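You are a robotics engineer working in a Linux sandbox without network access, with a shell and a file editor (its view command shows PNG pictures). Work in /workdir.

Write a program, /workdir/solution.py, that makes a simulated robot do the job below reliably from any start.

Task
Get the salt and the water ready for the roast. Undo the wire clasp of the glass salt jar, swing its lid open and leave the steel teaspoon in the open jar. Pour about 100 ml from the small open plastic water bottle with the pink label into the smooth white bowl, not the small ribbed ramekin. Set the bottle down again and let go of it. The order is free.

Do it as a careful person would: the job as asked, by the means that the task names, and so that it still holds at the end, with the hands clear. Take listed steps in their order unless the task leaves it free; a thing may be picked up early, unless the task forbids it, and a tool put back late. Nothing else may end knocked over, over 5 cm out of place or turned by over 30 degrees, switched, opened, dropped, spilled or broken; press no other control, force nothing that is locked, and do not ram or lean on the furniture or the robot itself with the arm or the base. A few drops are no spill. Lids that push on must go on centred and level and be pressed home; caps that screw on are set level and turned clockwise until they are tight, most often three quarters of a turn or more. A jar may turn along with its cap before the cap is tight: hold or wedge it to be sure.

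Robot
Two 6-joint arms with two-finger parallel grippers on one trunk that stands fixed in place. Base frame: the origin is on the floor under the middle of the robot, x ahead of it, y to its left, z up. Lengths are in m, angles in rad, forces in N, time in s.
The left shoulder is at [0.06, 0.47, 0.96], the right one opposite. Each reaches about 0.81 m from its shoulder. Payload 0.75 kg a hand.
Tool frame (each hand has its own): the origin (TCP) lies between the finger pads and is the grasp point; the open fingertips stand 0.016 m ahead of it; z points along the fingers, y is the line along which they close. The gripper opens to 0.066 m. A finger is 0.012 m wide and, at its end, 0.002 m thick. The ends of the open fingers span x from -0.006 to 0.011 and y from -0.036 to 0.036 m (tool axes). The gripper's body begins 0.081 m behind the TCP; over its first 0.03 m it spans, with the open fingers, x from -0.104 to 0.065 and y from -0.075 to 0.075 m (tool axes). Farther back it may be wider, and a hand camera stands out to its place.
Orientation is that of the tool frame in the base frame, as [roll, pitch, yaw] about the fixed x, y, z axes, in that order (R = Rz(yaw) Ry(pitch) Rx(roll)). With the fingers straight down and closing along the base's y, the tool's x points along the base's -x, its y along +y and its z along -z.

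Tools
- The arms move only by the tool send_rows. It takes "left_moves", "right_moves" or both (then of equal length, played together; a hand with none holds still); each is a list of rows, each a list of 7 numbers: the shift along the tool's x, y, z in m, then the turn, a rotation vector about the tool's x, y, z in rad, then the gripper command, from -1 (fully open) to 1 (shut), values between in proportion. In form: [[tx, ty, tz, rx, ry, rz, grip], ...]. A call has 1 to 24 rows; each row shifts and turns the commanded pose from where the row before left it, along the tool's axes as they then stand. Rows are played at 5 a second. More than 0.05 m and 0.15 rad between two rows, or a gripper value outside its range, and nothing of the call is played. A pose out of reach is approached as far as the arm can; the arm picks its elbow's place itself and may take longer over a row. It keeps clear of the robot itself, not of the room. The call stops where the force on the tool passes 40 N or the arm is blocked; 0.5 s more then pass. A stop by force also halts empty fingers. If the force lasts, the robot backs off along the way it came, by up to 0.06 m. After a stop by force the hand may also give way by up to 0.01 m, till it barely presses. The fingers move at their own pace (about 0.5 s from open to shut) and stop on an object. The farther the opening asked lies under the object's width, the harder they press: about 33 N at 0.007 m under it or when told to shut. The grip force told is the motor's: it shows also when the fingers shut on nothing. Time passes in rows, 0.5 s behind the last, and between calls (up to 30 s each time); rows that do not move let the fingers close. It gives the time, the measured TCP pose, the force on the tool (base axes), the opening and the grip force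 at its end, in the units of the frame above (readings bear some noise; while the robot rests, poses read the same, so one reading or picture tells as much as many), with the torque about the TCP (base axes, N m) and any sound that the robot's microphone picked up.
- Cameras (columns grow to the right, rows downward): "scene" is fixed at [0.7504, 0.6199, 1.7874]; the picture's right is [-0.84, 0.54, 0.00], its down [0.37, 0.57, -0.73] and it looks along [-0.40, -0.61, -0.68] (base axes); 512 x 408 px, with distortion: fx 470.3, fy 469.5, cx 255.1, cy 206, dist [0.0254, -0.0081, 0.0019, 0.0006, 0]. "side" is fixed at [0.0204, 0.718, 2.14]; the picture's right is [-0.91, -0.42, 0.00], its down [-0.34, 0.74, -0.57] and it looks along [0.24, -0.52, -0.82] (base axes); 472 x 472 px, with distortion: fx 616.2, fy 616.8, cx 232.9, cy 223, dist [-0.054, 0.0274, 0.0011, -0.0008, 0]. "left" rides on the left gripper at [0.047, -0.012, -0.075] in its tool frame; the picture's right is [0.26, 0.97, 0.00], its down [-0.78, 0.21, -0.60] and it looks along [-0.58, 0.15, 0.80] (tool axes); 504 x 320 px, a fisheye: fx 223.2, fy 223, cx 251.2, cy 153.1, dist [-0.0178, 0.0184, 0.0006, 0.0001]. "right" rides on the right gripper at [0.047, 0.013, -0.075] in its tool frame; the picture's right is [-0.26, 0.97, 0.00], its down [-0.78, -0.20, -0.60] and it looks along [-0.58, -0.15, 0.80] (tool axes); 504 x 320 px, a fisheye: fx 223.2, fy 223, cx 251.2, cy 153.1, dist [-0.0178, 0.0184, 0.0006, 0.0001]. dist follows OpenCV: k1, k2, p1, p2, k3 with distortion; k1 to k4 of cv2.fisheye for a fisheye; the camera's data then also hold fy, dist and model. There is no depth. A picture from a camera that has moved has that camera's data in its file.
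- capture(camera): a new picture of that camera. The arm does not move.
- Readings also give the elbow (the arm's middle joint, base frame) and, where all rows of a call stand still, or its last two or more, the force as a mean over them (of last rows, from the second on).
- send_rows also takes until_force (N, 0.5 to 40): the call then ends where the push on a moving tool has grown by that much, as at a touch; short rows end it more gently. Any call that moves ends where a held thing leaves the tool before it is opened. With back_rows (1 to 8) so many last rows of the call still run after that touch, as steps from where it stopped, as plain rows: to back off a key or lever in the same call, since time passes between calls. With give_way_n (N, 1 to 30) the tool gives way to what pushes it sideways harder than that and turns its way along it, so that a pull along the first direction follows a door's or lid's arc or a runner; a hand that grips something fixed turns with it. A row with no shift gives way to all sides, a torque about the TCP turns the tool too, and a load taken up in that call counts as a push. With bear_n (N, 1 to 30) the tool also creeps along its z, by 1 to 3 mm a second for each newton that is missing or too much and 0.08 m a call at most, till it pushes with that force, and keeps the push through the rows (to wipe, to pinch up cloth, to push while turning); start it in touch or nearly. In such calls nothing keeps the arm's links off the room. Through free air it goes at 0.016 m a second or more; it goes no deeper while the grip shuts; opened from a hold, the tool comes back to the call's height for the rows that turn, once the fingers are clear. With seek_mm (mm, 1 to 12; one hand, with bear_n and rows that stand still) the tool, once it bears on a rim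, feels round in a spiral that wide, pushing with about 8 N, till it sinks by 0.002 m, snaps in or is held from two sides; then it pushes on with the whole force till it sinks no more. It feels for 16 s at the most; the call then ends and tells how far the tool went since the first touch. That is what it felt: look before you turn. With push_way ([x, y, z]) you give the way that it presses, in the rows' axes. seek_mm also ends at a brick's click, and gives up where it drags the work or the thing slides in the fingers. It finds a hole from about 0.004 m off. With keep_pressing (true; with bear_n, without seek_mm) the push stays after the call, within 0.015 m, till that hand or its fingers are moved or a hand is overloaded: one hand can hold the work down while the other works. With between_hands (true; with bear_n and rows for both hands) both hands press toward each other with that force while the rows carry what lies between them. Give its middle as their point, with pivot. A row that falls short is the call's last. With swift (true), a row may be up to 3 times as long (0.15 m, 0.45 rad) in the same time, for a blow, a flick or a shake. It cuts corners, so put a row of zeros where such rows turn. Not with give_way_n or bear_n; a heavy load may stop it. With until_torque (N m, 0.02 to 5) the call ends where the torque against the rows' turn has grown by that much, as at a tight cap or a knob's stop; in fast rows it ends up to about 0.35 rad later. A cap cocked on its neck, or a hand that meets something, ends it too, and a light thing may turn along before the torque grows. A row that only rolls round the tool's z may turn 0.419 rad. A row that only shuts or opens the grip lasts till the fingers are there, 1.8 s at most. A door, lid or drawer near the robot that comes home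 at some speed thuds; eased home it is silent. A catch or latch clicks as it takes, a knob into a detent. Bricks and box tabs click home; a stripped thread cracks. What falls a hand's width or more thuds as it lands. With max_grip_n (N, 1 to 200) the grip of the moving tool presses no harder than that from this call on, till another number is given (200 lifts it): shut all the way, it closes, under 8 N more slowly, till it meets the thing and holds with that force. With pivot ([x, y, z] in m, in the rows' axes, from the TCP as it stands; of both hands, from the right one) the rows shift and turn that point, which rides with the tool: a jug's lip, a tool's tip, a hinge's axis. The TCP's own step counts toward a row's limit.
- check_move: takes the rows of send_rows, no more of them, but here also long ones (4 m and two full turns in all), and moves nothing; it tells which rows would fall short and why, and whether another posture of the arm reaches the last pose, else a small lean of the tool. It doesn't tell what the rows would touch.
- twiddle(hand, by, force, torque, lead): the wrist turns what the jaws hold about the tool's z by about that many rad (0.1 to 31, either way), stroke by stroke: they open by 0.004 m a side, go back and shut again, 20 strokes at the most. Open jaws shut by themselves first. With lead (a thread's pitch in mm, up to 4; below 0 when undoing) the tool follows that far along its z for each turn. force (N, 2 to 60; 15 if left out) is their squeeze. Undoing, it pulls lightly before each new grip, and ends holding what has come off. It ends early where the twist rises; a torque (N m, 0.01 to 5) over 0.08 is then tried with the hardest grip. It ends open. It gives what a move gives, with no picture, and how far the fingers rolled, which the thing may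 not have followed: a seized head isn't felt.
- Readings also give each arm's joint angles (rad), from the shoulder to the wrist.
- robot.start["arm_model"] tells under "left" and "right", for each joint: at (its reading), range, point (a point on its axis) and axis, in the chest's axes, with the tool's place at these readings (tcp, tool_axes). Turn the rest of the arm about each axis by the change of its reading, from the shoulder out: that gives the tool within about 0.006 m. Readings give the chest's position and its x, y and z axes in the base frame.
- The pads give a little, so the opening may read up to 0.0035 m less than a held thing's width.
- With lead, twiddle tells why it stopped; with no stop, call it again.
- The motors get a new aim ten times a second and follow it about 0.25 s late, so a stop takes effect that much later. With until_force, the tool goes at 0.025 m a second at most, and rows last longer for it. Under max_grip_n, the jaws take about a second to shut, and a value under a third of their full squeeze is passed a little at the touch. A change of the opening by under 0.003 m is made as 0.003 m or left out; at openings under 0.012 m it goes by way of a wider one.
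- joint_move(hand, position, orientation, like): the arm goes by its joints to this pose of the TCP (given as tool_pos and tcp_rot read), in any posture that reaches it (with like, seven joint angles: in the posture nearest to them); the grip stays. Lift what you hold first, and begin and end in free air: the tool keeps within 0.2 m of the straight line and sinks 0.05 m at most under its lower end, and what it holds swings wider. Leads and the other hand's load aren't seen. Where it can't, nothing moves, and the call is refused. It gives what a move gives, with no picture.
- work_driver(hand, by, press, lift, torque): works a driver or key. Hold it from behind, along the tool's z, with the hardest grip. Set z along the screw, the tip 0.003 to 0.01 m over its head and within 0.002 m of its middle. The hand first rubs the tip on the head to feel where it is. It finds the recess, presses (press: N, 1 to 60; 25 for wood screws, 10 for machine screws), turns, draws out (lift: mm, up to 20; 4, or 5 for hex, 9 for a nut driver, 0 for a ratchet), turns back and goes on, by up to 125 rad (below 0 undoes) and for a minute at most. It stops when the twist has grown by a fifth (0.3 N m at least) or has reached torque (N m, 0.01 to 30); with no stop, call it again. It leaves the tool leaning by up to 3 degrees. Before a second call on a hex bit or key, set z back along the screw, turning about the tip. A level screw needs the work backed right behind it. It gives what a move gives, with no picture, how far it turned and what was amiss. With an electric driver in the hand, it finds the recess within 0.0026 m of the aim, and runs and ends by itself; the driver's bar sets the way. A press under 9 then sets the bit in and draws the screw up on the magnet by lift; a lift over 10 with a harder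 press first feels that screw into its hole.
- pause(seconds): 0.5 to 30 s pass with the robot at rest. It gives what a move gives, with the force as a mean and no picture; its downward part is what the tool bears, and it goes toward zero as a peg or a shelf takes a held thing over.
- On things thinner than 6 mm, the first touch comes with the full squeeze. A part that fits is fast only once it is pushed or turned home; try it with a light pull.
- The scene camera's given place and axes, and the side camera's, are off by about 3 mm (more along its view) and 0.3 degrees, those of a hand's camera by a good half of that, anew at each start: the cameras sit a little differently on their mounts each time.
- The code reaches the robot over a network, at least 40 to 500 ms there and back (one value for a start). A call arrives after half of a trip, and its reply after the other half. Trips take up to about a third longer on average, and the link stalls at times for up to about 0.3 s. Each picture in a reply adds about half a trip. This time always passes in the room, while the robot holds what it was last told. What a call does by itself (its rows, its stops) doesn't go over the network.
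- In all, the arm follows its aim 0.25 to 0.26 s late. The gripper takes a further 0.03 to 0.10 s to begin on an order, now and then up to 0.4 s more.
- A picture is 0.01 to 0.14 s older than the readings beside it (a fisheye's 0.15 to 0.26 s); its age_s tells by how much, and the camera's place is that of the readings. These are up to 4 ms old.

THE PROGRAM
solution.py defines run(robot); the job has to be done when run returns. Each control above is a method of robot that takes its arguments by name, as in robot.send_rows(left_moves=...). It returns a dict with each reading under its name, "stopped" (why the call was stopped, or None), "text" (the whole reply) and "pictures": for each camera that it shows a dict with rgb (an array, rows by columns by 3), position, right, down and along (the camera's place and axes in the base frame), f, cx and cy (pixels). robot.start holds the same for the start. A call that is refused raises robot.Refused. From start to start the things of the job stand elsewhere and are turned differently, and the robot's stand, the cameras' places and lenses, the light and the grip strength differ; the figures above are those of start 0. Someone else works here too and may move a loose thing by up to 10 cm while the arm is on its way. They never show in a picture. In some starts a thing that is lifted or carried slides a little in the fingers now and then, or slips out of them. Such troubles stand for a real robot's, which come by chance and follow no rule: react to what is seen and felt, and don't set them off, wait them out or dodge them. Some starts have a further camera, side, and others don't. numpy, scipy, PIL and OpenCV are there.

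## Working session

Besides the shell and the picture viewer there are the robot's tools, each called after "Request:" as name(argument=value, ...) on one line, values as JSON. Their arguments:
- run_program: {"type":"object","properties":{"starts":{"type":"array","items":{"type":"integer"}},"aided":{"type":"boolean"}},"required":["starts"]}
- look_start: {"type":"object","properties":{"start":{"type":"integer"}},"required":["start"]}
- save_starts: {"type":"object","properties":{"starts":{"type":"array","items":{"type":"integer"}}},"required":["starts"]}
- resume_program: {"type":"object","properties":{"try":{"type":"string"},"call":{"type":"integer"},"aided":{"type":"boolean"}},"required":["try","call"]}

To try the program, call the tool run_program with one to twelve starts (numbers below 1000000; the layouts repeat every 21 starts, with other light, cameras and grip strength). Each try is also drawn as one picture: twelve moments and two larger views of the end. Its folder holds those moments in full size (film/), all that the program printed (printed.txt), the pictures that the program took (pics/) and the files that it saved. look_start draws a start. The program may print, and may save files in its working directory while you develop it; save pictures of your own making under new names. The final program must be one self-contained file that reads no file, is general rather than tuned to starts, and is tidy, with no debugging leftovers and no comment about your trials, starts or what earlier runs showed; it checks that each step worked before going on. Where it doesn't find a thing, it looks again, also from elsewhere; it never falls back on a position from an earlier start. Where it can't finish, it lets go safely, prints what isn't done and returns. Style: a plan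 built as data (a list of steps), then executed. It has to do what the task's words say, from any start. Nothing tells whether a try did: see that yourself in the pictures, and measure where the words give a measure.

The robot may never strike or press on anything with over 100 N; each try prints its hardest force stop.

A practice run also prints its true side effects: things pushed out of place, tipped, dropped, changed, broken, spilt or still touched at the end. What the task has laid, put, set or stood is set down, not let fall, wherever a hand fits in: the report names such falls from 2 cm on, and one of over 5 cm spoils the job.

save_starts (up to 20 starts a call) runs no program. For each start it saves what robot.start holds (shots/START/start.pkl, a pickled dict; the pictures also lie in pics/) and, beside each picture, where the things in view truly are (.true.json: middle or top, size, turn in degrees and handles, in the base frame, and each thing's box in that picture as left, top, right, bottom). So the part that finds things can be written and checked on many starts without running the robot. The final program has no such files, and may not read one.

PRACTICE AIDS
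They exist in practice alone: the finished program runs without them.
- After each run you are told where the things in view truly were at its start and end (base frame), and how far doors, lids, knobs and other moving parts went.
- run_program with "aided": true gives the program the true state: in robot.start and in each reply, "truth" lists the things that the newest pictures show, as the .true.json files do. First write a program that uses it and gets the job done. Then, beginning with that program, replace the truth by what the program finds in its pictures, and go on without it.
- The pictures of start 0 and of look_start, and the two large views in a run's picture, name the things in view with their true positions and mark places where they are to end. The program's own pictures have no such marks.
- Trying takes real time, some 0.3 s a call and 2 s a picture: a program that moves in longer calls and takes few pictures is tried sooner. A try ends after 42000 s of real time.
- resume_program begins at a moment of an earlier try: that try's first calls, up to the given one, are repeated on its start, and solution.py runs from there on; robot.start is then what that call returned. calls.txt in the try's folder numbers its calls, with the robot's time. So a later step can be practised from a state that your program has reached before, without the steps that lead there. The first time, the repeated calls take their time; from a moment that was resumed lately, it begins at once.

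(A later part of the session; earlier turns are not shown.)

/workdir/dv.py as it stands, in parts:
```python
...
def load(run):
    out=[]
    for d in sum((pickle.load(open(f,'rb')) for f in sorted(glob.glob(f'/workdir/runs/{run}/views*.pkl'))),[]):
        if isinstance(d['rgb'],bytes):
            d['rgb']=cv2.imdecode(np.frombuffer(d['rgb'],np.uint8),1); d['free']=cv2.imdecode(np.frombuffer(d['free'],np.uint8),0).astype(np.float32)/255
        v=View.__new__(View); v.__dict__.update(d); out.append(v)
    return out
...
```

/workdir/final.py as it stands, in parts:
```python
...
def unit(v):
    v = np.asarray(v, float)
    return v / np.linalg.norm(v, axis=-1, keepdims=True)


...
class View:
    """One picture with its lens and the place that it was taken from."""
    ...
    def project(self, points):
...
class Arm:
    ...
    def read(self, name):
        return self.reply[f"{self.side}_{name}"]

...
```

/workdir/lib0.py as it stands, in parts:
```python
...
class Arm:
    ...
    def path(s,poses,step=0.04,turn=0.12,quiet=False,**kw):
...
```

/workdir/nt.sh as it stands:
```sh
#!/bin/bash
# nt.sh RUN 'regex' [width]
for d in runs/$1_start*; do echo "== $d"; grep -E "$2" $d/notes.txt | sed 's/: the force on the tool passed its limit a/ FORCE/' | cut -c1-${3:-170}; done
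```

Request:
run_program(starts=[401,405,332,412,413,414,415,416,417,418,419,420], aided=true)

```text
start 401: the program ran to its end; ended at 533 s after 446 calls; force stops 0; side effects: none; picture: runs/040_start401/film.png
truly, at the start (base frame, m): wire clasp middle [0.458, -0.066, 1.029], turned to 0.0 degrees (shut 0.0, open 150.0); salt jar lid middle [0.457, -0.123, 1.03], turned to -0.0 degrees (shut 0.0, open 125.0); teaspoon middle [0.374, -0.083, 0.897], turned 93.0 degrees; salt jar middle [0.457, -0.123, 0.954], turned 178.0 degrees; water bottle middle [0.463, 0.162, 0.971], turned 120.0 degrees; white bowl middle [0.681, -0.125, 0.925], turned 160.0 degrees; rosemary sprig middle [0.371, -0.397, 0.959], turned 14.0 degrees; potato chunk middle [0.33, -0.418, 0.963], turned -29.0 degrees; green pepper strip middle [0.414, -0.368, 0.939], turned 179.0 degrees; potato chunk middle [0.271, -0.449, 0.97], turned -120.0 degrees; rosemary sprig middle [0.372, -0.428, 0.966], turned -92.0 degrees; potato chunk middle [0.366, -0.397, 0.931], turned -54.0 degrees; potato chunk middle [0.404, -0.387, 0.939], turned 109.0 degrees; rosemary sprig middle [0.497, -0.353, 0.966], turned 134.0 degrees; water bottle cap middle [0.45, 0.27, 0.898], turned 180.0 degrees; red pepper strip middle [0.431, -0.396, 0.945], turned -143.0 degrees
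truly, at the end (base frame, m): wire clasp middle [0.454, -0.053, 0.981], turned to 143.7 degrees (shut 0.0, open 150.0); salt jar lid middle [0.456, -0.215, 1.063], turned to 125.0 degrees (shut 0.0, open 125.0); teaspoon middle [0.439, -0.111, 0.974], turned -51.0 degrees; salt jar middle [0.455, -0.124, 0.954], turned -179.0 degrees; water bottle middle [0.463, 0.162, 0.971], turned 120.0 degrees; white bowl middle [0.681, -0.125, 0.925], turned 160.0 degrees; potato chunk middle [0.271, -0.449, 0.97], turned -120.0 degrees; green pepper strip middle [0.287, -0.486, 0.951], turned -23.0 degrees; potato chunk middle [0.33, -0.418, 0.963], turned -29.0 degrees; red onion slice middle [0.327, -0.459, 0.952], turned 2.0 degrees; rosemary sprig middle [0.369, -0.468, 0.973], turned -146.0 degrees; potato chunk middle [0.291, -0.434, 0.936], turned 79.0 degrees; white onion slice middle [0.333, -0.553, 0.959], turned -90.0 degrees; tomato wedge middle [0.298, -0.472, 0.928], turned 149.0 degrees; green pepper strip middle [0.344, -0.481, 0.95], turned 172.0 degrees; potato chunk middle [0.313, -0.561, 0.953], turned 150.0 degrees
truly, parts that move: wire clasp turns from 0 (shut) to 150 (open) degrees: 0 at the start, 0 to 143.7 on the way, 143.7 at the end; salt jar lid turns from 0 (shut) to 125 (open) degrees: -0 at the start, -0 to 125 on the way, 125 at the end; cutlery drawer slides from 0 (shut) to 400 (open) mm: 0 at the start, 0 to 0 on the way, 0 at the end
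Trying to push the clasp down: the jar does not show where it was seen.

start 405: the program ran to its end; ended at 481 s after 407 calls; force stops 0; side effects: none; picture: runs/040_start405/film.png
truly, at the start (base frame, m): wire clasp middle [0.338, -0.046, 1.029], turned to 0.0 degrees (shut 0.0, open 150.0); salt jar lid middle [0.395, -0.042, 1.03], turned to -0.0 degrees (shut 0.0, open 125.0); teaspoon middle [0.364, 0.091, 0.897], turned 49.0 degrees; salt jar middle [0.395, -0.042, 0.954], turned -86.0 degrees; water bottle middle [0.563, 0.282, 0.971], turned 65.0 degrees; white bowl middle [0.639, 0.023, 0.925], turned 26.0 degrees; white onion slice middle [0.333, -0.453, 0.959], turned -90.0 degrees; rosemary sprig middle [0.368, -0.473, 0.968], turned 165.0 degrees; potato chunk middle [0.313, -0.461, 0.953], turned 150.0 degrees; red pepper strip middle [0.34, -0.48, 0.944], turned -9.0 degrees; tomato wedge middle [0.344, -0.537, 0.95], turned -65.0 degrees; rosemary sprig middle [0.369, -0.368, 0.973], turned -146.0 degrees; green pepper strip middle [0.287, -0.386, 0.951], turned -23.0 degrees; potato chunk middle [0.327, -0.428, 0.939], turned -179.0 degrees; rosemary sprig middle [0.395, -0.498, 0.95], turned 126.0 degrees; tomato wedge middle [0.384, -0.532, 0.949], turned -5.0 degrees
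truly, at the end (base frame, m): wire clasp middle [0.324, -0.041, 0.982], turned to 139.5 degrees (shut 0.0, open 150.0); salt jar lid middle [0.487, -0.038, 1.063], turned to 125.0 degrees (shut 0.0, open 125.0); teaspoon middle [0.408, -0.05, 0.98], turned 145.0 degrees; salt jar middle [0.396, -0.04, 0.954], turned -89.0 degrees; water bottle middle [0.563, 0.282, 0.971], turned 65.0 degrees; white bowl middle [0.639, 0.023, 0.925], turned 26.0 degrees; white onion slice middle [0.333, -0.453, 0.959], turned -90.0 degrees; potato chunk middle [0.271, -0.349, 0.97], turned -120.0 degrees; potato chunk middle [0.313, -0.461, 0.953], turned 150.0 degrees; green pepper strip middle [0.287, -0.386, 0.951], turned -23.0 degrees; rosemary sprig middle [0.368, -0.473, 0.968], turned 165.0 degrees; red pepper strip middle [0.34, -0.48, 0.944], turned -9.0 degrees; tomato wedge middle [0.344, -0.537, 0.95], turned -65.0 degrees; potato chunk middle [0.327, -0.428, 0.939], turned -179.0 degrees; pan handle middle [0.29, -0.477, 0.922], turned to -0.0 degrees (shut 0.0, open 95.0); potato chunk middle [0.291, -0.401, 0.93], turned 170.0 degrees
truly, parts that move: wire clasp turns from 0 (shut) to 150 (open) degrees: 0 at the start, 0 to 139.5 on the way, 139.5 at the end; salt jar lid turns from 0 (shut) to 125 (open) degrees: -0 at the start, -0 to 125 on the way, 125 at the end; pan handle turns from 0 (shut) to 95 (open) degrees: -0 at the start, -0 to -0 on the way, -0 at the end
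Trying to leave the teaspoon in the jar: the left arm was stopped on its way: stopped (left hand): the held thing left the tool; the commanded pose is now the measured one.

start 332: the program ran to its end; ended at 473 s after 322 calls; force stops 0; side effects: none; picture: runs/040_start332/film.png
truly, at the start (base frame, m): wire clasp middle [0.484, 0.074, 1.029], turned to 0.0 degrees (shut 0.0, open 150.0); salt jar lid middle [0.427, 0.07, 1.03], turned to -0.0 degrees (shut 0.0, open 125.0); teaspoon middle [0.343, 0.206, 0.897], turned 148.0 degrees; salt jar middle [0.427, 0.07, 0.954], turned 94.0 degrees; water bottle middle [0.486, 0.315, 0.971], turned -180.0 degrees; white bowl middle [0.6, 0.15, 0.925], turned 106.0 degrees; tomato wedge middle [0.294, -0.387, 0.95], turned -65.0 degrees; tomato wedge middle [0.334, -0.382, 0.949], turned -5.0 degrees; potato chunk middle [0.341, -0.42, 0.937], turned -99.0 degrees; tomato wedge middle [0.314, -0.417, 0.926], turned -69.0 degrees; rosemary sprig middle [0.384, -0.379, 0.953], turned -64.0 degrees; rosemary sprig middle [0.318, -0.323, 0.968], turned 165.0 degrees; rosemary sprig middle [0.345, -0.348, 0.95], turned 126.0 degrees; red onion slice middle [0.335, -0.383, 0.927], turned 84.0 degrees; potato chunk middle [0.289, -0.361, 0.929], turned -5.0 degrees; potato chunk middle [0.377, -0.415, 0.925], turned -124.0 degrees
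truly, at the end (base frame, m): wire clasp middle [0.493, 0.082, 0.981], turned to 145.4 degrees (shut 0.0, open 150.0); salt jar lid middle [0.334, 0.06, 1.063], turned to 125.0 degrees (shut 0.0, open 125.0); teaspoon middle [0.422, 0.062, 0.98], turned 71.0 degrees; salt jar middle [0.424, 0.072, 0.954], turned 98.0 degrees; water bottle middle [0.486, 0.315, 0.971], turned -180.0 degrees; white bowl middle [0.6, 0.15, 0.925], turned 106.0 degrees; tomato wedge middle [0.294, -0.387, 0.95], turned -65.0 degrees; tomato wedge middle [0.334, -0.382, 0.949], turned -5.0 degrees; tomato wedge middle [0.314, -0.417, 0.926], turned -69.0 degrees; potato chunk middle [0.341, -0.42, 0.937], turned -99.0 degrees; rosemary sprig middle [0.318, -0.323, 0.968], turned 165.0 degrees; potato chunk middle [0.289, -0.361, 0.929], turned -5.0 degrees; red pepper strip middle [0.29, -0.33, 0.944], turned -9.0 degrees; white onion slice middle [0.283, -0.303, 0.959], turned -90.0 degrees; potato chunk middle [0.263, -0.311, 0.953], turned 150.0 degrees; rosemary sprig middle [0.345, -0.348, 0.95], turned 126.0 degrees
truly, parts that move: wire clasp turns from 0 (shut) to 150 (open) degrees: 0 at the start, 0 to 145.4 on the way, 145.4 at the end; salt jar lid turns from 0 (shut) to 125 (open) degrees: -0 at the start, -0 to 125 on the way, 125 at the end

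start 412: the program ran to its end; ended at 597 s after 395 calls; force stops 0; side effects: none; picture: runs/040_start412/film.png
truly, at the start (base frame, m): wire clasp middle [0.335, -0.138, 1.029], turned to 0.0 degrees (shut 0.0, open 150.0); salt jar lid middle [0.387, -0.161, 1.03], turned to -0.0 degrees (shut 0.0, open 125.0); teaspoon middle [0.489, 0.071, 0.897], turned -46.0 degrees; salt jar middle [0.387, -0.161, 0.954], turned -114.0 degrees; water bottle middle [0.594, 0.116, 0.971], turned -166.0 degrees; white bowl middle [0.687, -0.138, 0.925], turned -80.0 degrees; potato chunk middle [0.271, -0.449, 0.97], turned -120.0 degrees; rosemary sprig middle [0.369, -0.468, 0.973], turned -146.0 degrees; potato chunk middle [0.331, -0.418, 0.963], turned -29.0 degrees; red onion slice middle [0.327, -0.459, 0.952], turned 2.0 degrees; green pepper strip middle [0.287, -0.486, 0.951], turned -23.0 degrees; rosemary sprig middle [0.372, -0.428, 0.966], turned -92.0 degrees; green pepper strip middle [0.344, -0.481, 0.95], turned 172.0 degrees; white onion slice middle [0.333, -0.553, 0.959], turned -90.0 degrees; potato chunk middle [0.291, -0.434, 0.936], turned 79.0 degrees; rosemary sprig middle [0.371, -0.397, 0.959], turned 14.0 degrees
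truly, at the end (base frame, m): wire clasp middle [0.323, -0.131, 0.982], turned to 142.4 degrees (shut 0.0, open 150.0); salt jar lid middle [0.471, -0.199, 1.063], turned to 125.0 degrees (shut 0.0, open 125.0); teaspoon middle [0.383, -0.138, 0.976], turned -60.0 degrees; salt jar middle [0.388, -0.161, 0.954], turned -115.0 degrees; water bottle middle [0.594, 0.116, 0.971], turned -166.0 degrees; white bowl middle [0.687, -0.138, 0.925], turned -80.0 degrees; potato chunk middle [0.271, -0.449, 0.97], turned -120.0 degrees; green pepper strip middle [0.287, -0.486, 0.951], turned -23.0 degrees; potato chunk middle [0.331, -0.418, 0.963], turned -29.0 degrees; red onion slice middle [0.327, -0.459, 0.952], turned 2.0 degrees; rosemary sprig middle [0.369, -0.468, 0.973], turned -146.0 degrees; potato chunk middle [0.291, -0.434, 0.936], turned 79.0 degrees; white onion slice middle [0.333, -0.553, 0.959], turned -90.0 degrees; green pepper strip middle [0.344, -0.481, 0.95], turned 172.0 degrees; tomato wedge middle [0.298, -0.472, 0.928], turned 149.0 degrees; potato chunk middle [0.313, -0.561, 0.953], turned 150.0 degrees
truly, parts that move: wire clasp turns from 0 (shut) to 150 (open) degrees: 0 at the start, 0 to 142.4 on the way, 142.4 at the end; salt jar lid turns from 0 (shut) to 125 (open) degrees: -0 at the start, -0 to 125 on the way, 125 at the end; cutlery drawer slides from 0 (shut) to 400 (open) mm: 0 at the start, 0 to 0 on the way, 0 at the end
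Trying to leave the teaspoon in the jar: the spoon does not show where it was seen.

start 413: the program ran to its end; ended at 349 s after 328 calls; force stops 0; side effects: none; picture: runs/040_start413/film.png
truly, at the start (base frame, m): wire clasp middle [0.307, -0.011, 1.029], turned to 0.0 degrees (shut 0.0, open 150.0); salt jar lid middle [0.364, -0.006, 1.03], turned to -0.0 degrees (shut 0.0, open 125.0); teaspoon middle [0.398, 0.177, 0.897], turned -92.0 degrees; salt jar middle [0.364, -0.006, 0.954], turned -85.0 degrees; water bottle middle [0.48, 0.31, 0.971], turned 119.0 degrees; white bowl middle [0.592, 0.062, 0.925], turned 12.0 degrees; rosemary sprig middle [0.318, -0.423, 0.968], turned 165.0 degrees; tomato wedge middle [0.294, -0.487, 0.95], turned -65.0 degrees; tomato wedge middle [0.334, -0.482, 0.949], turned -5.0 degrees; white onion slice middle [0.283, -0.403, 0.959], turned -90.0 degrees; rosemary sprig middle [0.345, -0.448, 0.95], turned 126.0 degrees; red pepper strip middle [0.29, -0.43, 0.944], turned -9.0 degrees; potato chunk middle [0.263, -0.411, 0.953], turned 150.0 degrees; rosemary sprig middle [0.384, -0.479, 0.953], turned -64.0 degrees; potato chunk middle [0.289, -0.461, 0.929], turned -5.0 degrees; potato chunk middle [0.341, -0.52, 0.937], turned -99.0 degrees
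truly, at the end (base frame, m): wire clasp middle [0.295, -0.018, 0.981], turned to 142.8 degrees (shut 0.0, open 150.0); salt jar lid middle [0.455, 0.004, 1.063], turned to 125.0 degrees (shut 0.0, open 125.0); teaspoon middle [0.373, -0.015, 0.981], turned 143.0 degrees; salt jar middle [0.365, -0.008, 0.954], turned -82.0 degrees; water bottle middle [0.48, 0.31, 0.971], turned 119.0 degrees; white bowl middle [0.592, 0.062, 0.925], turned 12.0 degrees; white onion slice middle [0.283, -0.403, 0.959], turned -90.0 degrees; rosemary sprig middle [0.318, -0.423, 0.968], turned 165.0 degrees; tomato wedge middle [0.294, -0.487, 0.95], turned -65.0 degrees; potato chunk middle [0.263, -0.411, 0.953], turned 150.0 degrees; red pepper strip middle [0.29, -0.43, 0.944], turned -9.0 degrees; tomato wedge middle [0.334, -0.482, 0.949], turned -5.0 degrees; potato chunk middle [0.289, -0.461, 0.929], turned -5.0 degrees; green pepper strip middle [0.237, -0.336, 0.951], turned -23.0 degrees; rosemary sprig middle [0.345, -0.448, 0.95], turned 126.0 degrees; potato chunk middle [0.277, -0.378, 0.939], turned -179.0 degrees
truly, parts that move: wire clasp turns from 0 (shut) to 150 (open) degrees: 0 at the start, 0 to 142.8 on the way, 142.8 at the end; salt jar lid turns from 0 (shut) to 125 (open) degrees: -0 at the start, -0 to 125 on the way, 125 at the end; pan handle turns from 0 (shut) to 95 (open) degrees: -0 at the start, -0 to -0 on the way, -0 at the end; cutlery drawer slides from 0 (shut) to 400 (open) mm: 0 at the start, 0 to 0 on the way, 0 at the end

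start 414: the program ran to its end; ended at 585 s after 505 calls; force stops 0; side effects: none; picture: runs/040_start414/film.png
truly, at the start (base frame, m): wire clasp middle [0.41, 0.116, 1.029], turned to 0.0 degrees (shut 0.0, open 150.0); salt jar lid middle [0.353, 0.118, 1.03], turned to -0.0 degrees (shut 0.0, open 125.0); teaspoon middle [0.488, 0.26, 0.897], turned 65.0 degrees; salt jar middle [0.353, 0.118, 0.954], turned 88.0 degrees; water bottle middle [0.382, 0.274, 0.971], turned 71.0 degrees; white bowl middle [0.69, 0.175, 0.925], turned -156.0 degrees; tomato wedge middle [0.294, -0.387, 0.95], turned -65.0 degrees; tomato wedge middle [0.334, -0.382, 0.949], turned -5.0 degrees; potato chunk middle [0.341, -0.42, 0.937], turned -99.0 degrees; tomato wedge middle [0.314, -0.417, 0.926], turned -69.0 degrees; rosemary sprig middle [0.384, -0.379, 0.953], turned -64.0 degrees; rosemary sprig middle [0.318, -0.323, 0.968], turned 165.0 degrees; rosemary sprig middle [0.345, -0.348, 0.95], turned 126.0 degrees; red onion slice middle [0.335, -0.383, 0.927], turned 84.0 degrees; potato chunk middle [0.289, -0.361, 0.929], turned -5.0 degrees; potato chunk middle [0.377, -0.415, 0.925], turned -124.0 degrees
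truly, at the end (base frame, m): wire clasp middle [0.423, 0.12, 0.982], turned to 141.3 degrees (shut 0.0, open 150.0); salt jar lid middle [0.26, 0.12, 1.063], turned to 125.0 degrees (shut 0.0, open 125.0); teaspoon middle [0.344, 0.112, 0.98], turned 48.0 degrees; salt jar middle [0.352, 0.12, 0.954], turned 90.0 degrees; water bottle middle [0.381, 0.275, 0.971], turned 71.0 degrees; white bowl middle [0.69, 0.175, 0.925], turned -156.0 degrees; tomato wedge middle [0.294, -0.387, 0.95], turned -65.0 degrees; tomato wedge middle [0.334, -0.382, 0.949], turned -5.0 degrees; tomato wedge middle [0.314, -0.417, 0.926], turned -69.0 degrees; rosemary sprig middle [0.318, -0.323, 0.968], turned 165.0 degrees; potato chunk middle [0.341, -0.42, 0.937], turned -99.0 degrees; potato chunk middle [0.289, -0.361, 0.929], turned -5.0 degrees; red pepper strip middle [0.29, -0.33, 0.944], turned -9.0 degrees; white onion slice middle [0.283, -0.303, 0.959], turned -90.0 degrees; potato chunk middle [0.263, -0.311, 0.953], turned 150.0 degrees; rosemary sprig middle [0.345, -0.348, 0.95], turned 126.0 degrees
truly, parts that move: wire clasp turns from 0 (shut) to 150 (open) degrees: 0 at the start, 0 to 141.3 on the way, 141.3 at the end; salt jar lid turns from 0 (shut) to 125 (open) degrees: -0 at the start, -0 to 125 on the way, 125 at the end; cutlery drawer slides from 0 (shut) to 400 (open) mm: 0 at the start, 0 to 0 on the way, 0 at the end
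Trying to push the clasp down: the jar has been moved.
Trying to leave the teaspoon in the jar: the spoon does not show where it was seen.
Trying to leave the teaspoon in the jar: there is no free way to take the spoon.

start 415: the program ran to its end; ended at 418 s after 367 calls; force stops 0; side effects: none; picture: runs/040_start415/film.png
truly, at the start (base frame, m): wire clasp middle [0.405, -0.185, 1.029], turned to 0.0 degrees (shut 0.0, open 150.0); salt jar lid middle [0.45, -0.22, 1.03], turned to -0.0 degrees (shut 0.0, open 125.0); teaspoon middle [0.438, 0.031, 0.897], turned 175.0 degrees; salt jar middle [0.45, -0.22, 0.954], turned -128.0 degrees; water bottle middle [0.569, 0.055, 0.971], turned 111.0 degrees; white bowl middle [0.623, -0.176, 0.925], turned 94.0 degrees; potato chunk middle [0.33, -0.468, 0.963], turned -29.0 degrees; rosemary sprig middle [0.371, -0.447, 0.959], turned 14.0 degrees; potato chunk middle [0.271, -0.499, 0.97], turned -120.0 degrees; rosemary sprig middle [0.372, -0.478, 0.966], turned -92.0 degrees; green pepper strip middle [0.414, -0.418, 0.939], turned 179.0 degrees; potato chunk middle [0.366, -0.447, 0.931], turned -54.0 degrees; potato chunk middle [0.404, -0.437, 0.939], turned 109.0 degrees; potato chunk middle [0.291, -0.484, 0.936], turned 79.0 degrees; rosemary sprig middle [0.497, -0.403, 0.966], turned 134.0 degrees; red pepper strip middle [0.431, -0.446, 0.945], turned -143.0 degrees
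truly, at the end (base frame, m): wire clasp middle [0.397, -0.178, 0.98], turned to 148.0 degrees (shut 0.0, open 150.0); salt jar lid middle [0.523, -0.277, 1.063], turned to 125.0 degrees (shut 0.0, open 125.0); teaspoon middle [0.459, -0.228, 0.98], turned 145.0 degrees; salt jar middle [0.451, -0.221, 0.954], turned -128.0 degrees; water bottle middle [0.569, 0.055, 0.971], turned 111.0 degrees; white bowl middle [0.623, -0.176, 0.925], turned 94.0 degrees; potato chunk middle [0.271, -0.499, 0.97], turned -120.0 degrees; potato chunk middle [0.33, -0.468, 0.963], turned -29.0 degrees; green pepper strip middle [0.287, -0.536, 0.951], turned -23.0 degrees; potato chunk middle [0.291, -0.484, 0.936], turned 79.0 degrees; red onion slice middle [0.327, -0.509, 0.952], turned 2.0 degrees; rosemary sprig middle [0.369, -0.518, 0.973], turned -146.0 degrees; rosemary sprig middle [0.372, -0.478, 0.966], turned -92.0 degrees; tomato wedge middle [0.298, -0.522, 0.928], turned 149.0 degrees; green pepper strip middle [0.344, -0.531, 0.95], turned 172.0 degrees; rosemary sprig middle [0.371, -0.447, 0.959], turned 14.0 degrees
truly, parts that move: wire clasp turns from 0 (shut) to 150 (open) degrees: 0 at the start, 0 to 148 on the way, 148 at the end; salt jar lid turns from 0 (shut) to 125 (open) degrees: -0 at the start, -0 to 125 on the way, 125 at the end; cutlery drawer slides from 0 (shut) to 400 (open) mm: 0 at the start, 0 to 0 on the way, 0 at the end

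start 416: the program ran to its end; ended at 521 s after 350 calls; force stops 0; side effects: none; picture: runs/040_start416/film.png
truly, at the start (base frame, m): wire clasp middle [0.484, 0.074, 1.029], turned to 0.0 degrees (shut 0.0, open 150.0); salt jar lid middle [0.427, 0.07, 1.03], turned to -0.0 degrees (shut 0.0, open 125.0); teaspoon middle [0.343, 0.206, 0.897], turned 148.0 degrees; salt jar middle [0.427, 0.07, 0.954], turned 94.0 degrees; water bottle middle [0.486, 0.315, 0.971], turned 180.0 degrees; white bowl middle [0.6, 0.15, 0.925], turned 106.0 degrees; tomato wedge middle [0.294, -0.387, 0.95], turned -65.0 degrees; tomato wedge middle [0.334, -0.382, 0.949], turned -5.0 degrees; potato chunk middle [0.341, -0.42, 0.937], turned -99.0 degrees; tomato wedge middle [0.314, -0.417, 0.926], turned -69.0 degrees; rosemary sprig middle [0.384, -0.379, 0.953], turned -64.0 degrees; rosemary sprig middle [0.318, -0.323, 0.968], turned 165.0 degrees; rosemary sprig middle [0.345, -0.348, 0.95], turned 126.0 degrees; red onion slice middle [0.335, -0.383, 0.927], turned 84.0 degrees; potato chunk middle [0.289, -0.361, 0.929], turned -5.0 degrees; potato chunk middle [0.377, -0.415, 0.925], turned -124.0 degrees
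truly, at the end (base frame, m): wire clasp middle [0.495, 0.083, 0.982], turned to 141.8 degrees (shut 0.0, open 150.0); salt jar lid middle [0.334, 0.06, 1.063], turned to 125.0 degrees (shut 0.0, open 125.0); teaspoon middle [0.42, 0.068, 0.976], turned 50.0 degrees; salt jar middle [0.425, 0.073, 0.954], turned 98.0 degrees; water bottle middle [0.486, 0.315, 0.971], turned 180.0 degrees; white bowl middle [0.6, 0.15, 0.925], turned 106.0 degrees; tomato wedge middle [0.294, -0.387, 0.95], turned -65.0 degrees; tomato wedge middle [0.334, -0.382, 0.949], turned -5.0 degrees; tomato wedge middle [0.314, -0.417, 0.926], turned -69.0 degrees; potato chunk middle [0.341, -0.42, 0.937], turned -99.0 degrees; rosemary sprig middle [0.318, -0.323, 0.968], turned 165.0 degrees; potato chunk middle [0.289, -0.361, 0.929], turned -5.0 degrees; red pepper strip middle [0.29, -0.33, 0.944], turned -9.0 degrees; white onion slice middle [0.283, -0.303, 0.959], turned -90.0 degrees; potato chunk middle [0.263, -0.311, 0.953], turned 150.0 degrees; rosemary sprig middle [0.345, -0.348, 0.95], turned 126.0 degrees
truly, parts that move: wire clasp turns from 0 (shut) to 150 (open) degrees: 0 at the start, 0 to 141.8 on the way, 141.8 at the end; salt jar lid turns from 0 (shut) to 125 (open) degrees: -0 at the start, -0 to 125 on the way, 125 at the end; cutlery drawer slides from 0 (shut) to 400 (open) mm: 0 at the start, 0 to 0 on the way, 0 at the end

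start 417: the program ran to its end; ended at 449 s after 361 calls; force stops 0; side effects: none; picture: runs/040_start417/film.png
truly, at the start (base frame, m): wire clasp middle [0.441, -0.116, 1.029], turned to 0.0 degrees (shut 0.0, open 150.0); salt jar lid middle [0.384, -0.119, 1.03], turned to -0.0 degrees (shut 0.0, open 125.0); teaspoon middle [0.405, 0.003, 0.897], turned -31.0 degrees; salt jar middle [0.384, -0.119, 0.954], turned 93.0 degrees; water bottle middle [0.586, 0.169, 0.971], turned 152.0 degrees; white bowl middle [0.671, -0.158, 0.925], turned 90.0 degrees; potato chunk middle [0.33, -0.418, 0.963], turned -29.0 degrees; rosemary sprig middle [0.371, -0.397, 0.959], turned 14.0 degrees; potato chunk middle [0.271, -0.449, 0.97], turned -120.0 degrees; green pepper strip middle [0.414, -0.368, 0.939], turned 179.0 degrees; rosemary sprig middle [0.372, -0.428, 0.966], turned -92.0 degrees; potato chunk middle [0.366, -0.397, 0.931], turned -54.0 degrees; potato chunk middle [0.404, -0.387, 0.939], turned 109.0 degrees; water bottle cap middle [0.45, 0.27, 0.898], turned 180.0 degrees; potato chunk middle [0.291, -0.434, 0.936], turned 79.0 degrees; rosemary sprig middle [0.497, -0.353, 0.966], turned 134.0 degrees
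truly, at the end (base frame, m): wire clasp middle [0.451, -0.118, 0.98], turned to 146.9 degrees (shut 0.0, open 150.0); salt jar lid middle [0.291, -0.124, 1.063], turned to 125.0 degrees (shut 0.0, open 125.0); teaspoon middle [0.374, -0.138, 0.983], turned 71.0 degrees; salt jar middle [0.382, -0.121, 0.954], turned 92.0 degrees; water bottle middle [0.586, 0.169, 0.971], turned 152.0 degrees; white bowl middle [0.671, -0.158, 0.925], turned 90.0 degrees; potato chunk middle [0.271, -0.449, 0.97], turned -120.0 degrees; green pepper strip middle [0.287, -0.486, 0.951], turned -23.0 degrees; potato chunk middle [0.33, -0.418, 0.963], turned -29.0 degrees; red onion slice middle [0.327, -0.459, 0.952], turned 2.0 degrees; rosemary sprig middle [0.369, -0.468, 0.973], turned -146.0 degrees; potato chunk middle [0.291, -0.434, 0.936], turned 79.0 degrees; white onion slice middle [0.333, -0.553, 0.959], turned -90.0 degrees; tomato wedge middle [0.298, -0.472, 0.928], turned 149.0 degrees; green pepper strip middle [0.344, -0.481, 0.95], turned 172.0 degrees; potato chunk middle [0.313, -0.561, 0.953], turned 150.0 degrees
truly, parts that move: wire clasp turns from 0 (shut) to 150 (open) degrees: 0 at the start, 0 to 146.9 on the way, 146.9 at the end; salt jar lid turns from 0 (shut) to 125 (open) degrees: -0 at the start, -0 to 125 on the way, 125 at the end

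start 418: the program ran to its end; ended at 370 s after 297 calls; force stops 0; side effects: none; picture: runs/040_start418/film.png
truly, at the start (base frame, m): wire clasp middle [0.663, -0.097, 1.029], turned to 0.0 degrees (shut 0.0, open 150.0); salt jar lid middle [0.606, -0.093, 1.03], turned to -0.0 degrees (shut 0.0, open 125.0); teaspoon middle [0.406, -0.009, 0.897], turned 94.0 degrees; salt jar middle [0.606, -0.093, 0.954], turned 86.0 degrees; water bottle middle [0.507, 0.272, 0.971], turned -89.0 degrees; white bowl middle [0.629, 0.056, 0.925], turned 175.0 degrees; white onion slice middle [0.333, -0.453, 0.959], turned -90.0 degrees; rosemary sprig middle [0.368, -0.473, 0.968], turned 165.0 degrees; potato chunk middle [0.313, -0.461, 0.953], turned 150.0 degrees; red pepper strip middle [0.34, -0.48, 0.944], turned -9.0 degrees; tomato wedge middle [0.344, -0.537, 0.95], turned -65.0 degrees; rosemary sprig middle [0.369, -0.368, 0.973], turned -146.0 degrees; green pepper strip middle [0.287, -0.386, 0.951], turned -23.0 degrees; potato chunk middle [0.327, -0.428, 0.939], turned -179.0 degrees; rosemary sprig middle [0.395, -0.498, 0.95], turned 126.0 degrees; tomato wedge middle [0.384, -0.532, 0.949], turned -5.0 degrees
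truly, at the end (base frame, m): wire clasp middle [0.685, -0.101, 1.016], turned to 58.6 degrees (shut 0.0, open 150.0); salt jar lid middle [0.515, -0.088, 1.063], turned to 125.0 degrees (shut 0.0, open 125.0); teaspoon middle [0.595, -0.115, 0.977], turned 92.0 degrees; salt jar middle [0.606, -0.095, 0.954], turned 86.0 degrees; water bottle middle [0.507, 0.272, 0.971], turned -89.0 degrees; white bowl middle [0.629, 0.056, 0.925], turned 175.0 degrees; white onion slice middle [0.333, -0.453, 0.959], turned -90.0 degrees; potato chunk middle [0.271, -0.349, 0.97], turned -120.0 degrees; potato chunk middle [0.313, -0.461, 0.953], turned 150.0 degrees; green pepper strip middle [0.287, -0.386, 0.951], turned -23.0 degrees; rosemary sprig middle [0.368, -0.473, 0.968], turned 165.0 degrees; red pepper strip middle [0.34, -0.48, 0.944], turned -9.0 degrees; tomato wedge middle [0.344, -0.537, 0.95], turned -65.0 degrees; potato chunk middle [0.327, -0.428, 0.939], turned -179.0 degrees; pan handle middle [0.29, -0.477, 0.922], turned to -0.0 degrees (shut 0.0, open 95.0); potato chunk middle [0.291, -0.401, 0.93], turned 170.0 degrees
truly, parts that move: wire clasp turns from 0 (shut) to 150 (open) degrees: 0 at the start, 0 to 58.6 on the way, 58.6 at the end; salt jar lid turns from 0 (shut) to 125 (open) degrees: -0 at the start, -0 to 125 on the way, 125 at the end; pan handle turns from 0 (shut) to 95 (open) degrees: -0 at the start, -0 to -0 on the way, -0 at the end

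start 419: the program ran to its end; ended at 529 s after 424 calls; force stops 0; side effects: none; picture: runs/040_start419/film.png
truly, at the start (base frame, m): wire clasp middle [0.309, -0.083, 1.029], turned to 0.0 degrees (shut 0.0, open 150.0); salt jar lid middle [0.331, -0.03, 1.03], turned to -0.0 degrees (shut 0.0, open 125.0); teaspoon middle [0.424, 0.15, 0.897], turned -15.0 degrees; salt jar middle [0.331, -0.03, 0.954], turned -22.0 degrees; water bottle middle [0.349, 0.297, 0.971], turned -175.0 degrees; white bowl middle [0.647, 0.04, 0.925], turned -92.0 degrees; rosemary sprig middle [0.318, -0.423, 0.968], turned 165.0 degrees; tomato wedge middle [0.294, -0.487, 0.95], turned -65.0 degrees; tomato wedge middle [0.334, -0.482, 0.949], turned -5.0 degrees; white onion slice middle [0.283, -0.403, 0.959], turned -90.0 degrees; rosemary sprig middle [0.345, -0.448, 0.95], turned 126.0 degrees; red pepper strip middle [0.29, -0.43, 0.944], turned -9.0 degrees; potato chunk middle [0.263, -0.411, 0.953], turned 150.0 degrees; rosemary sprig middle [0.384, -0.479, 0.953], turned -64.0 degrees; potato chunk middle [0.289, -0.461, 0.929], turned -5.0 degrees; potato chunk middle [0.341, -0.52, 0.937], turned -99.0 degrees
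truly, at the end (base frame, m): wire clasp middle [0.303, -0.096, 0.983], turned to 136.2 degrees (shut 0.0, open 150.0); salt jar lid middle [0.367, 0.056, 1.063], turned to 125.0 degrees (shut 0.0, open 125.0); teaspoon middle [0.343, -0.024, 0.98], turned -149.0 degrees; salt jar middle [0.332, -0.028, 0.954], turned -23.0 degrees; water bottle middle [0.349, 0.297, 0.971], turned -175.0 degrees; white bowl middle [0.647, 0.04, 0.925], turned -92.0 degrees; rosemary sprig middle [0.318, -0.423, 0.968], turned 165.0 degrees; white onion slice middle [0.283, -0.403, 0.959], turned -90.0 degrees; tomato wedge middle [0.294, -0.487, 0.95], turned -65.0 degrees; potato chunk middle [0.263, -0.411, 0.953], turned 150.0 degrees; red pepper strip middle [0.29, -0.43, 0.944], turned -9.0 degrees; tomato wedge middle [0.334, -0.482, 0.949], turned -5.0 degrees; potato chunk middle [0.289, -0.461, 0.929], turned -5.0 degrees; rosemary sprig middle [0.345, -0.448, 0.95], turned 126.0 degrees; pan handle middle [0.24, -0.427, 0.922], turned to -0.0 degrees (shut 0.0, open 95.0); green pepper strip middle [0.237, -0.336, 0.951], turned -23.0 degrees
truly, parts that move: wire clasp turns from 0 (shut) to 150 (open) degrees: 0 at the start, 0 to 136.2 on the way, 136.2 at the end; salt jar lid turns from 0 (shut) to 125 (open) degrees: -0 at the start, -0 to 125 on the way, 125 at the end; pan handle turns from 0 (shut) to 95 (open) degrees: -0 at the start, -0 to -0 on the way, -0 at the end; cutlery drawer slides from 0 (shut) to 400 (open) mm: 0 at the start, 0 to 0 on the way, 0 at the end
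Trying to leave the teaspoon in the jar: the spoon does not show where it was seen.

start 420: the program ran to its end; ended at 309 s after 302 calls; force stops 0; side effects: none; picture: runs/040_start420/film.png
truly, at the start (base frame, m): wire clasp middle [0.324, -0.158, 1.029], turned to 0.0 degrees (shut 0.0, open 150.0); salt jar lid middle [0.381, -0.154, 1.03], turned to -0.0 degrees (shut 0.0, open 125.0); teaspoon middle [0.372, 0.078, 0.897], turned 45.0 degrees; salt jar middle [0.381, -0.154, 0.954], turned -86.0 degrees; water bottle middle [0.371, 0.182, 0.971], turned 89.0 degrees; white bowl middle [0.687, -0.089, 0.925], turned -69.0 degrees; potato chunk middle [0.271, -0.449, 0.97], turned -120.0 degrees; rosemary sprig middle [0.369, -0.468, 0.973], turned -146.0 degrees; potato chunk middle [0.331, -0.418, 0.963], turned -29.0 degrees; red onion slice middle [0.327, -0.459, 0.952], turned 2.0 degrees; green pepper strip middle [0.287, -0.486, 0.951], turned -23.0 degrees; rosemary sprig middle [0.372, -0.428, 0.966], turned -92.0 degrees; green pepper strip middle [0.344, -0.481, 0.95], turned 172.0 degrees; white onion slice middle [0.333, -0.553, 0.959], turned -90.0 degrees; potato chunk middle [0.291, -0.434, 0.936], turned 79.0 degrees; rosemary sprig middle [0.371, -0.397, 0.959], turned 14.0 degrees
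truly, at the end (base frame, m): wire clasp middle [0.309, -0.155, 0.983], turned to 138.3 degrees (shut 0.0, open 150.0); salt jar lid middle [0.473, -0.149, 1.063], turned to 125.0 degrees (shut 0.0, open 125.0); teaspoon middle [0.392, -0.155, 0.977], turned 169.0 degrees; salt jar middle [0.382, -0.152, 0.954], turned -88.0 degrees; water bottle middle [0.371, 0.182, 0.971], turned 89.0 degrees; white bowl middle [0.687, -0.089, 0.925], turned -69.0 degrees; potato chunk middle [0.271, -0.449, 0.97], turned -120.0 degrees; green pepper strip middle [0.287, -0.486, 0.951], turned -23.0 degrees; potato chunk middle [0.331, -0.418, 0.963], turned -29.0 degrees; red onion slice middle [0.327, -0.459, 0.952], turned 2.0 degrees; potato chunk middle [0.291, -0.434, 0.936], turned 79.0 degrees; rosemary sprig middle [0.369, -0.468, 0.973], turned -146.0 degrees; white onion slice middle [0.333, -0.553, 0.959], turned -90.0 degrees; tomato wedge middle [0.298, -0.472, 0.928], turned 149.0 degrees; potato chunk middle [0.313, -0.561, 0.953], turned 150.0 degrees; green pepper strip middle [0.344, -0.481, 0.95], turned 172.0 degrees
truly, parts that move: wire clasp turns from 0 (shut) to 150 (open) degrees: 0 at the start, 0 to 138.3 on the way, 138.3 at the end; salt jar lid turns from 0 (shut) to 125 (open) degrees: -0 at the start, -0 to 125 on the way, 125 at the end; cutlery drawer slides from 0 (shut) to 400 (open) mm: 0 at the start, 0 to 0 on the way, 0 at the end
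```

```bash
cd /workdir; cp final.py solution.py; python3 - <<'E'
import glob,os,time
for r in ['020','021','028','032','033','034','038']:
    ds=sorted(glob.glob(f'runs/{r}_start*'))
    out=[]
    for d in ds:
        try:
            t0=os.path.getmtime(d+'/solution.py'); t1=os.path.getmtime(d+'/printed.txt')
            T=open(d+'/calls.txt').read().strip().split('\n')[-1].split()[1]
            out.append(f"{d.split('start')[1]}(L{int(d.split('start')[1])%21}) {T}s {time.strftime('%H:%M',time.gmtime(t0))}-{time.strftime('%H:%M',time.gmtime(t1))}")
        except Exception as e: out.append(d[-3:]+'?')
    print(r,'; '.join(out))
E
./nt.sh 040 "spoon at hand|Trying|gap |MOVED" 110 | grep -A9 "start405\|start414\|start412\|start419" | head -60
```

```text
020 0(L0) 196.5s 02:20-02:20; 1(L1) 283.5s 02:20-02:25; 10(L10) 235.3s 02:19-02:19; 16(L16) 238.8s 02:19-02:19; 5(L5) 274.8s 02:19-02:19; 7(L7) 221.1s 02:19-02:19
021 1(L1) 208.4s 02:59-03:02
028 43(L1) 771.0s 05:22-05:22; 44(L2) 768.2s 05:22-05:22; 46(L4) 528.2s 05:22-05:22; 53(L11) 571.1s 05:23-05:23; 55(L13) 729.8s 05:23-05:23; 60(L18) 662.0s 05:22-05:22
032 124(L19) 693.2s 21:41-21:41; 42(L0) 525.6s 21:40-21:40; 45(L3) 1021.3s 21:41-21:41; 47(L5) 740.7s 21:40-21:40; 48(L6) 692.0s 21:41-21:41; 49(L7) 655.6s 21:41-21:41; 50(L8) 526.4s 21:40-21:40; 51(L9) 455.3s 21:40-21:40
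033 103(L19) 819.3s 04:14-04:14; 52(L10) 628.4s 04:15-04:15; 54(L12) 545.6s 04:14-04:14; 56(L14) 598.6s 04:14-04:14; 57(L15) 735.4s 04:15-04:15; 58(L16) 794.6s 04:14-04:14; 59(L17) 850.7s 04:15-04:15; 62(L20) 599.4s 04:15-04:15
034 145(L19) 705.3s 11:48-16:12; 166(L19) 1485.2s 11:49-19:58; 57(L15) 575.8s 11:48-12:32; 59(L17) 714.0s 11:48-12:38; 65(L2) 1088.1s 11:49-12:58; 76(L13) 1280.1s 11:48-18:15
038 400(L1) 797.6s 22:13-00:15; 401(L2) 635.3s 22:11-05:09; 402(L3) 558.9s 22:13-23:12; 403(L4) 758.6s 22:11-03:54; 404(L5) 619.2s 22:10-23:09; 405(L6) 703.9s 22:11-05:41; 406(L7) 887.9s 22:10-05:41; 407(L8) 563.4s 22:13-02:29; 408(L9) 537.8s 22:13-00:16; 409(L10) 755.6s 22:11-00:11; 410(L11) 674.8s 22:10-01:37; 411(L12) 609.3s 22:10-23:59
== runs/040_start405
265 v58 t305 spoon at hand [0.3555 0.0853 0.883 0.8588] 0.201 [-0.0047 -0.006 -0.0065 0.0075]
277 v58 t321 gap 7.300
348 v79 t407 spoon at hand [0.3328 0.109 0.8912 1.573] 0.373 [-0.0007 0.0025 0.0008 0.0025]
363 v79 t427 gap 6.600
== runs/040_start412
275 v64 t403 spoon at hand [0.4923 0.0758 0.8922 5.465] 0.053 [0.0005 0.0068 0.001 -0.015]
339 v81 t507 spoon at hand [0.4393 0.0445 0.892 5.55] 0.464 [0.0018 -0.0005 0 0.01]
352 v81 t529 gap 6.600
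== runs/040_start413
264 v58 t278 spoon at hand [0.397 0.1825 0.8935 4.69] 0.395 [0.0005 -0.0003 0.0012 -0.02]
280 v58 t298 gap 6.600
== runs/040_start414
131 v38 t140 MOVED jar [0.35 0.122] [0.356 0.104] 0.221 0.403 0.564
171 v48 t183 MOVED jar [0.356 0.104] [0.348 0.124] 0.337 0.541 0.564
271 v66 t306 spoon at hand [0.4923 0.2745 0.9025 1.368] 0.080 [0.0025 0.0143 0.0098 0.2225]
379 v87 t443 spoon at hand [0.4323 0.2803 0.8895 0.8838] 0.371 [0.0032 0.004 -0.0012 -0.0075]
391 v87 t459 gap 4.500
447 v98 t517 spoon at hand [0.4063 0.434 0.8897 2.356] 0.475 [-0.0035 0.0035 -0.0018 0.015]
460 v98 t534 gap 6.500
== runs/040_start415
260 v58 t293 spoon at hand [0.4385 0.03 0.8888 3.068] 0.439 [-0.0007 0 -0.0015 0.01]
--
== runs/040_start419
302 v64 t366 spoon at hand [0.428 0.1578 0.883 6.246] 0.103 [-0.0017 0.007 -0.008 0.215]
365 v81 t455 spoon at hand [0.524 0.1615 0.8903 6.035] 0.439 [0.001 0.0005 -0.0012 0.01]
380 v81 t475 gap 6.300
== runs/040_start420
244 v58 t243 spoon at hand [0.3763 0.0805 0.891 0.7929] 0.318 [-0.0015 -0.0023 0.0012 0.0025]
255 v58 t257 gap 6.700
```

```bash
cd /workdir; grep -n "" runs/040_start405/notes.txt | sed -n '/pinch/,$p' | head -22 | cut -c1-170; python3 - <<'E'
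from PIL import Image, ImageDraw
import glob
m=Image.new('RGB',(4*400,3*320))
for i,s in enumerate(range(400,412)):
    fs=sorted(glob.glob(f'runs/038_start{s}/film/*'))
    if i==0: print([f.split('/')[-1] for f in fs])
    f=[x for x in fs if x.endswith(('png','jpg'))][-1]
    im=Image.open(f).convert('RGB'); im.thumbnail((400,320)); ImageDraw.Draw(im).text((2,2),str(s),fill=(255,255,0)); m.paste(im,((i%4)*400,(i//4)*320))
m.save('m.png')
E
```

```text
68:258 v57 t297 pinch 0.241 [-20 0 180] -0.031
69:265 v58 t305 spoon at hand [0.3555 0.0853 0.883 0.8588] 0.201 [-0.0047 -0.006 -0.0065 0.0075]
70:272 v58 t314 touch down 3.000 1.315
71:273 v58 t316 touch down 6.000 4.606
72:274 v58 t317 touch down 9.000 7.112
73:275 v58 t318 touch down 12.000 7.141
74:275 v58 t318 down [0.0004 -0.0008 0.0075] (9.200 -8.700 14.300)
75:276 v58 t319 narrow [-0.0011 0.0004 0.0074] (-9.500 12.500 5.400) 13.300
76:277 v58 t321    truth spoon [0.363 0.091 0.897 49 3]
77:277 v58 t321 gap 7.300
78:278 v58 t323    truth spoon [0.364 0.092 0.947 49 4]
79:279 v58 t325    truth spoon [0.336 0.104 0.897 90 0]
80:279 v58 t325    STOP stopped (left hand): the held thing left the tool; the commanded pose  ([-0.829 0.393 1.323 -0.248 1.408 0.593] [1.3 -1 0.1 0.22 0.31 -0.04])
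81:279 v58 t325 TROUBLE the left arm was stopped on its way: stopped (left hand): the held thing left the tool; the commanded pose is now the measured one
82:281 v58 t328 STEP leave the teaspoon in the jar
83:296 v62 t340 locate spoon [0.3211 0.1098 0.8892 0.8188] 0.110
84:310 v68 t358 locate spoon [0.3323 0.1055 0.8935 1.568] 0.301
85:310 v68 t358 spoon plan left None None
86:326 v73 t378 locate jar [0.3938 -0.0375 1.038] 0.595
87:329 v74 t382 lid [-179 126.8] 0.586
88:341 v78 t392 locate spoon [0.3335 0.1065 0.8905 1.571] 0.260
89:341 v78 t392 pinch 1.302 [0 0 0] -0.031
['00_0s.png', '01_41s.png', '02_93s.png', '03_130s.png', '04_192s.png', '05_273s.png', '06_377s.png', '07_453s.png', '08_542s.png', '09_606s.png', '10_679s.png', '11_798s.png']
```

View /workdir/m.png

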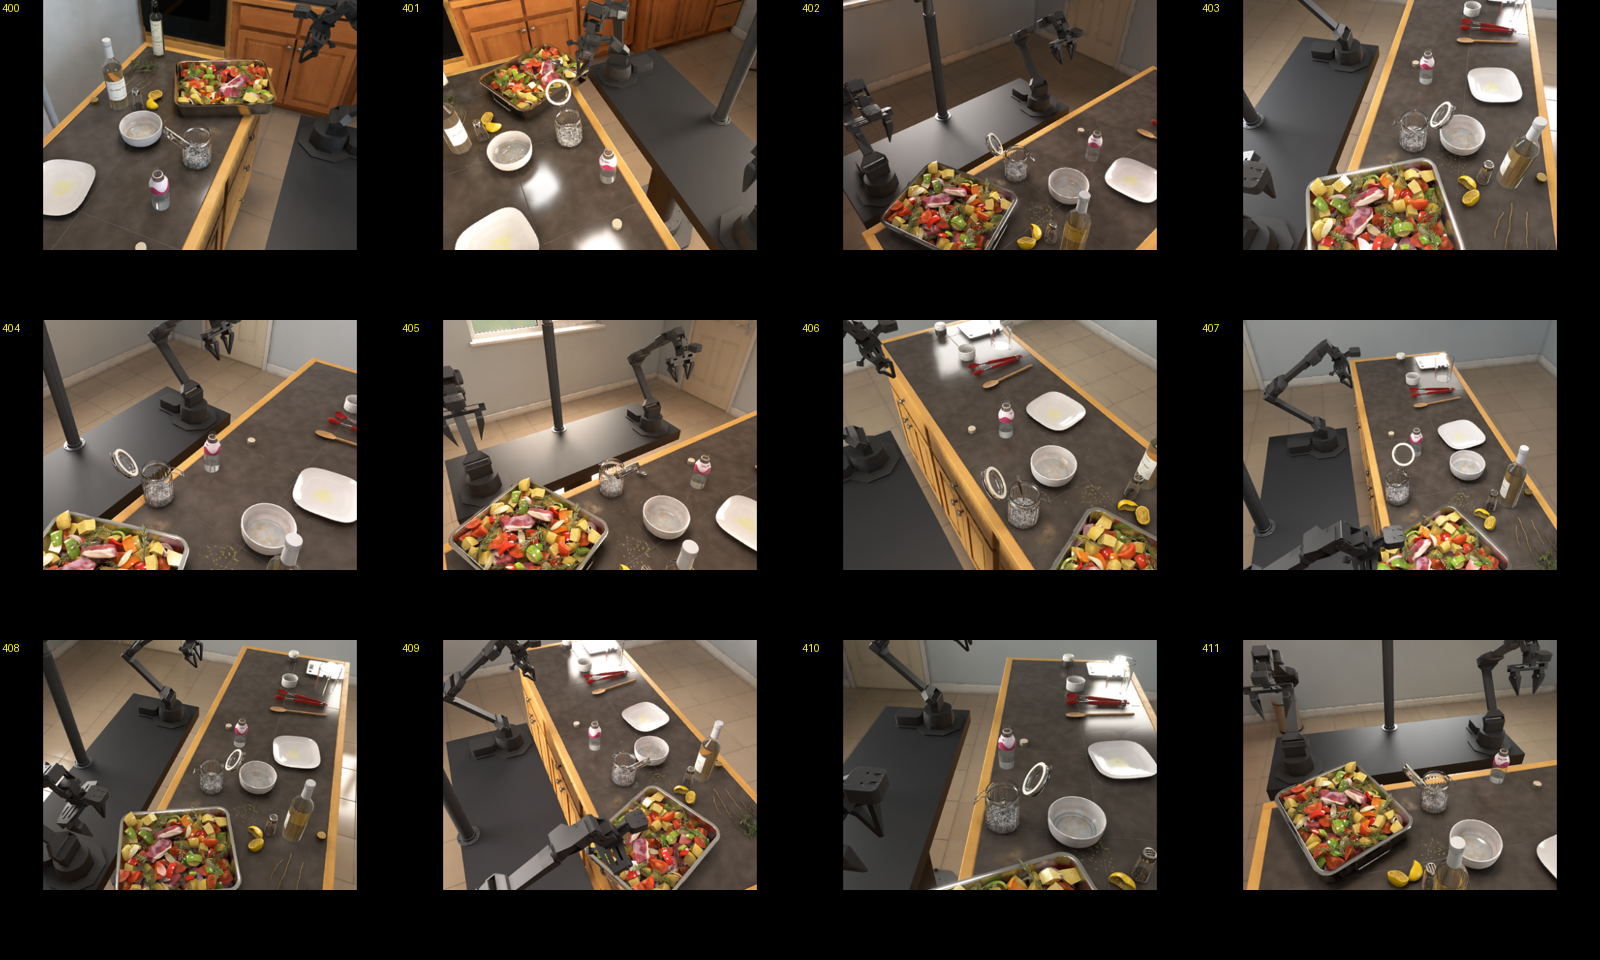

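```bash
cd /workdir; cat > t96.py <<'E'
import final as F, numpy as np, json, glob, cv2
from PIL import Image, ImageDraw
B={400:((.63,.018),(.516,.062)),401:((.463,.162),(.399,.1)),402:((.546,.317),(.548,.317)),403:((.46,.322),(.46,.323)),404:((.365,.206),(.365,.205)),405:((.563,.282),(.563,.282)),406:((.557,.284),(.558,.287)),407:((.493,.261),(.492,.26)),408:((.48,.319),(.483,.318)),409:((.424,.239),(.427,.236)),410:((.587,.086),(.395,.135)),411:((.379,.333),(.381,.332))}
def V(f):
    d=json.load(open(f[:-4]+'.json')); d['rgb']=np.array(Image.open(f).convert('RGB')); return F.View(d,'scene')
m=Image.new('RGB',(8*200,3*330))
for i,(s,ps) in enumerate(B.items()):
    fs=sorted(glob.glob(f'runs/038_start{s}/pics/*scene.png'))
    for k,(f,p) in enumerate(zip((fs[0],fs[-1]),ps)):
        v=V(f); foot=np.r_[p,F.TABLE]; to=F.unit((v.p-foot)*[1,1,0])
        c=v.project(foot+.06*F.UP); Z=6
        M=np.float32([[Z,0,100-Z*c[0]],[0,Z,165-Z*c[1]]])
        im=Image.fromarray(np.clip(cv2.warpAffine(v.rgb,M,(200,330),flags=cv2.INTER_CUBIC)*1.3,0,255).astype(np.uint8)); d=ImageDraw.Draw(im)
        for ml in (0,50,100,150,200):
            q=M@np.r_[v.project(foot+.028*to+F.UP*(.001+ml*1e-6/(np.pi*.0275**2))),1]
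            d.line([q[0]-4,q[1],q[0]+4,q[1]],fill=(0,255,0)); d.text((q[0]+62,q[1]-5),str(ml),fill=(0,255,0))
        d.text((2,2),f"{s} {'end' if k else 'start'}",fill=(255,255,0)); m.paste(im,(((2*i+k)%8)*200,(i//4)*330))
m.save('m.png')
m=Image.new('RGB',(4*400,3*254))
for i,s in enumerate(B):
    f=[x for x in sorted(glob.glob(f'runs/038_start{s}/pics/*.png')) if 'scene' not in x and 'side' not in x][-1]
    im=Image.open(f).resize((400,254)); ImageDraw.Draw(im).text((2,2),str(s),fill=(255,255,0)); m.paste(im,((i%4)*400,(i//4)*254))
m.save('m2.png')
E
python3 t96.py
```

```text
(no output)
```

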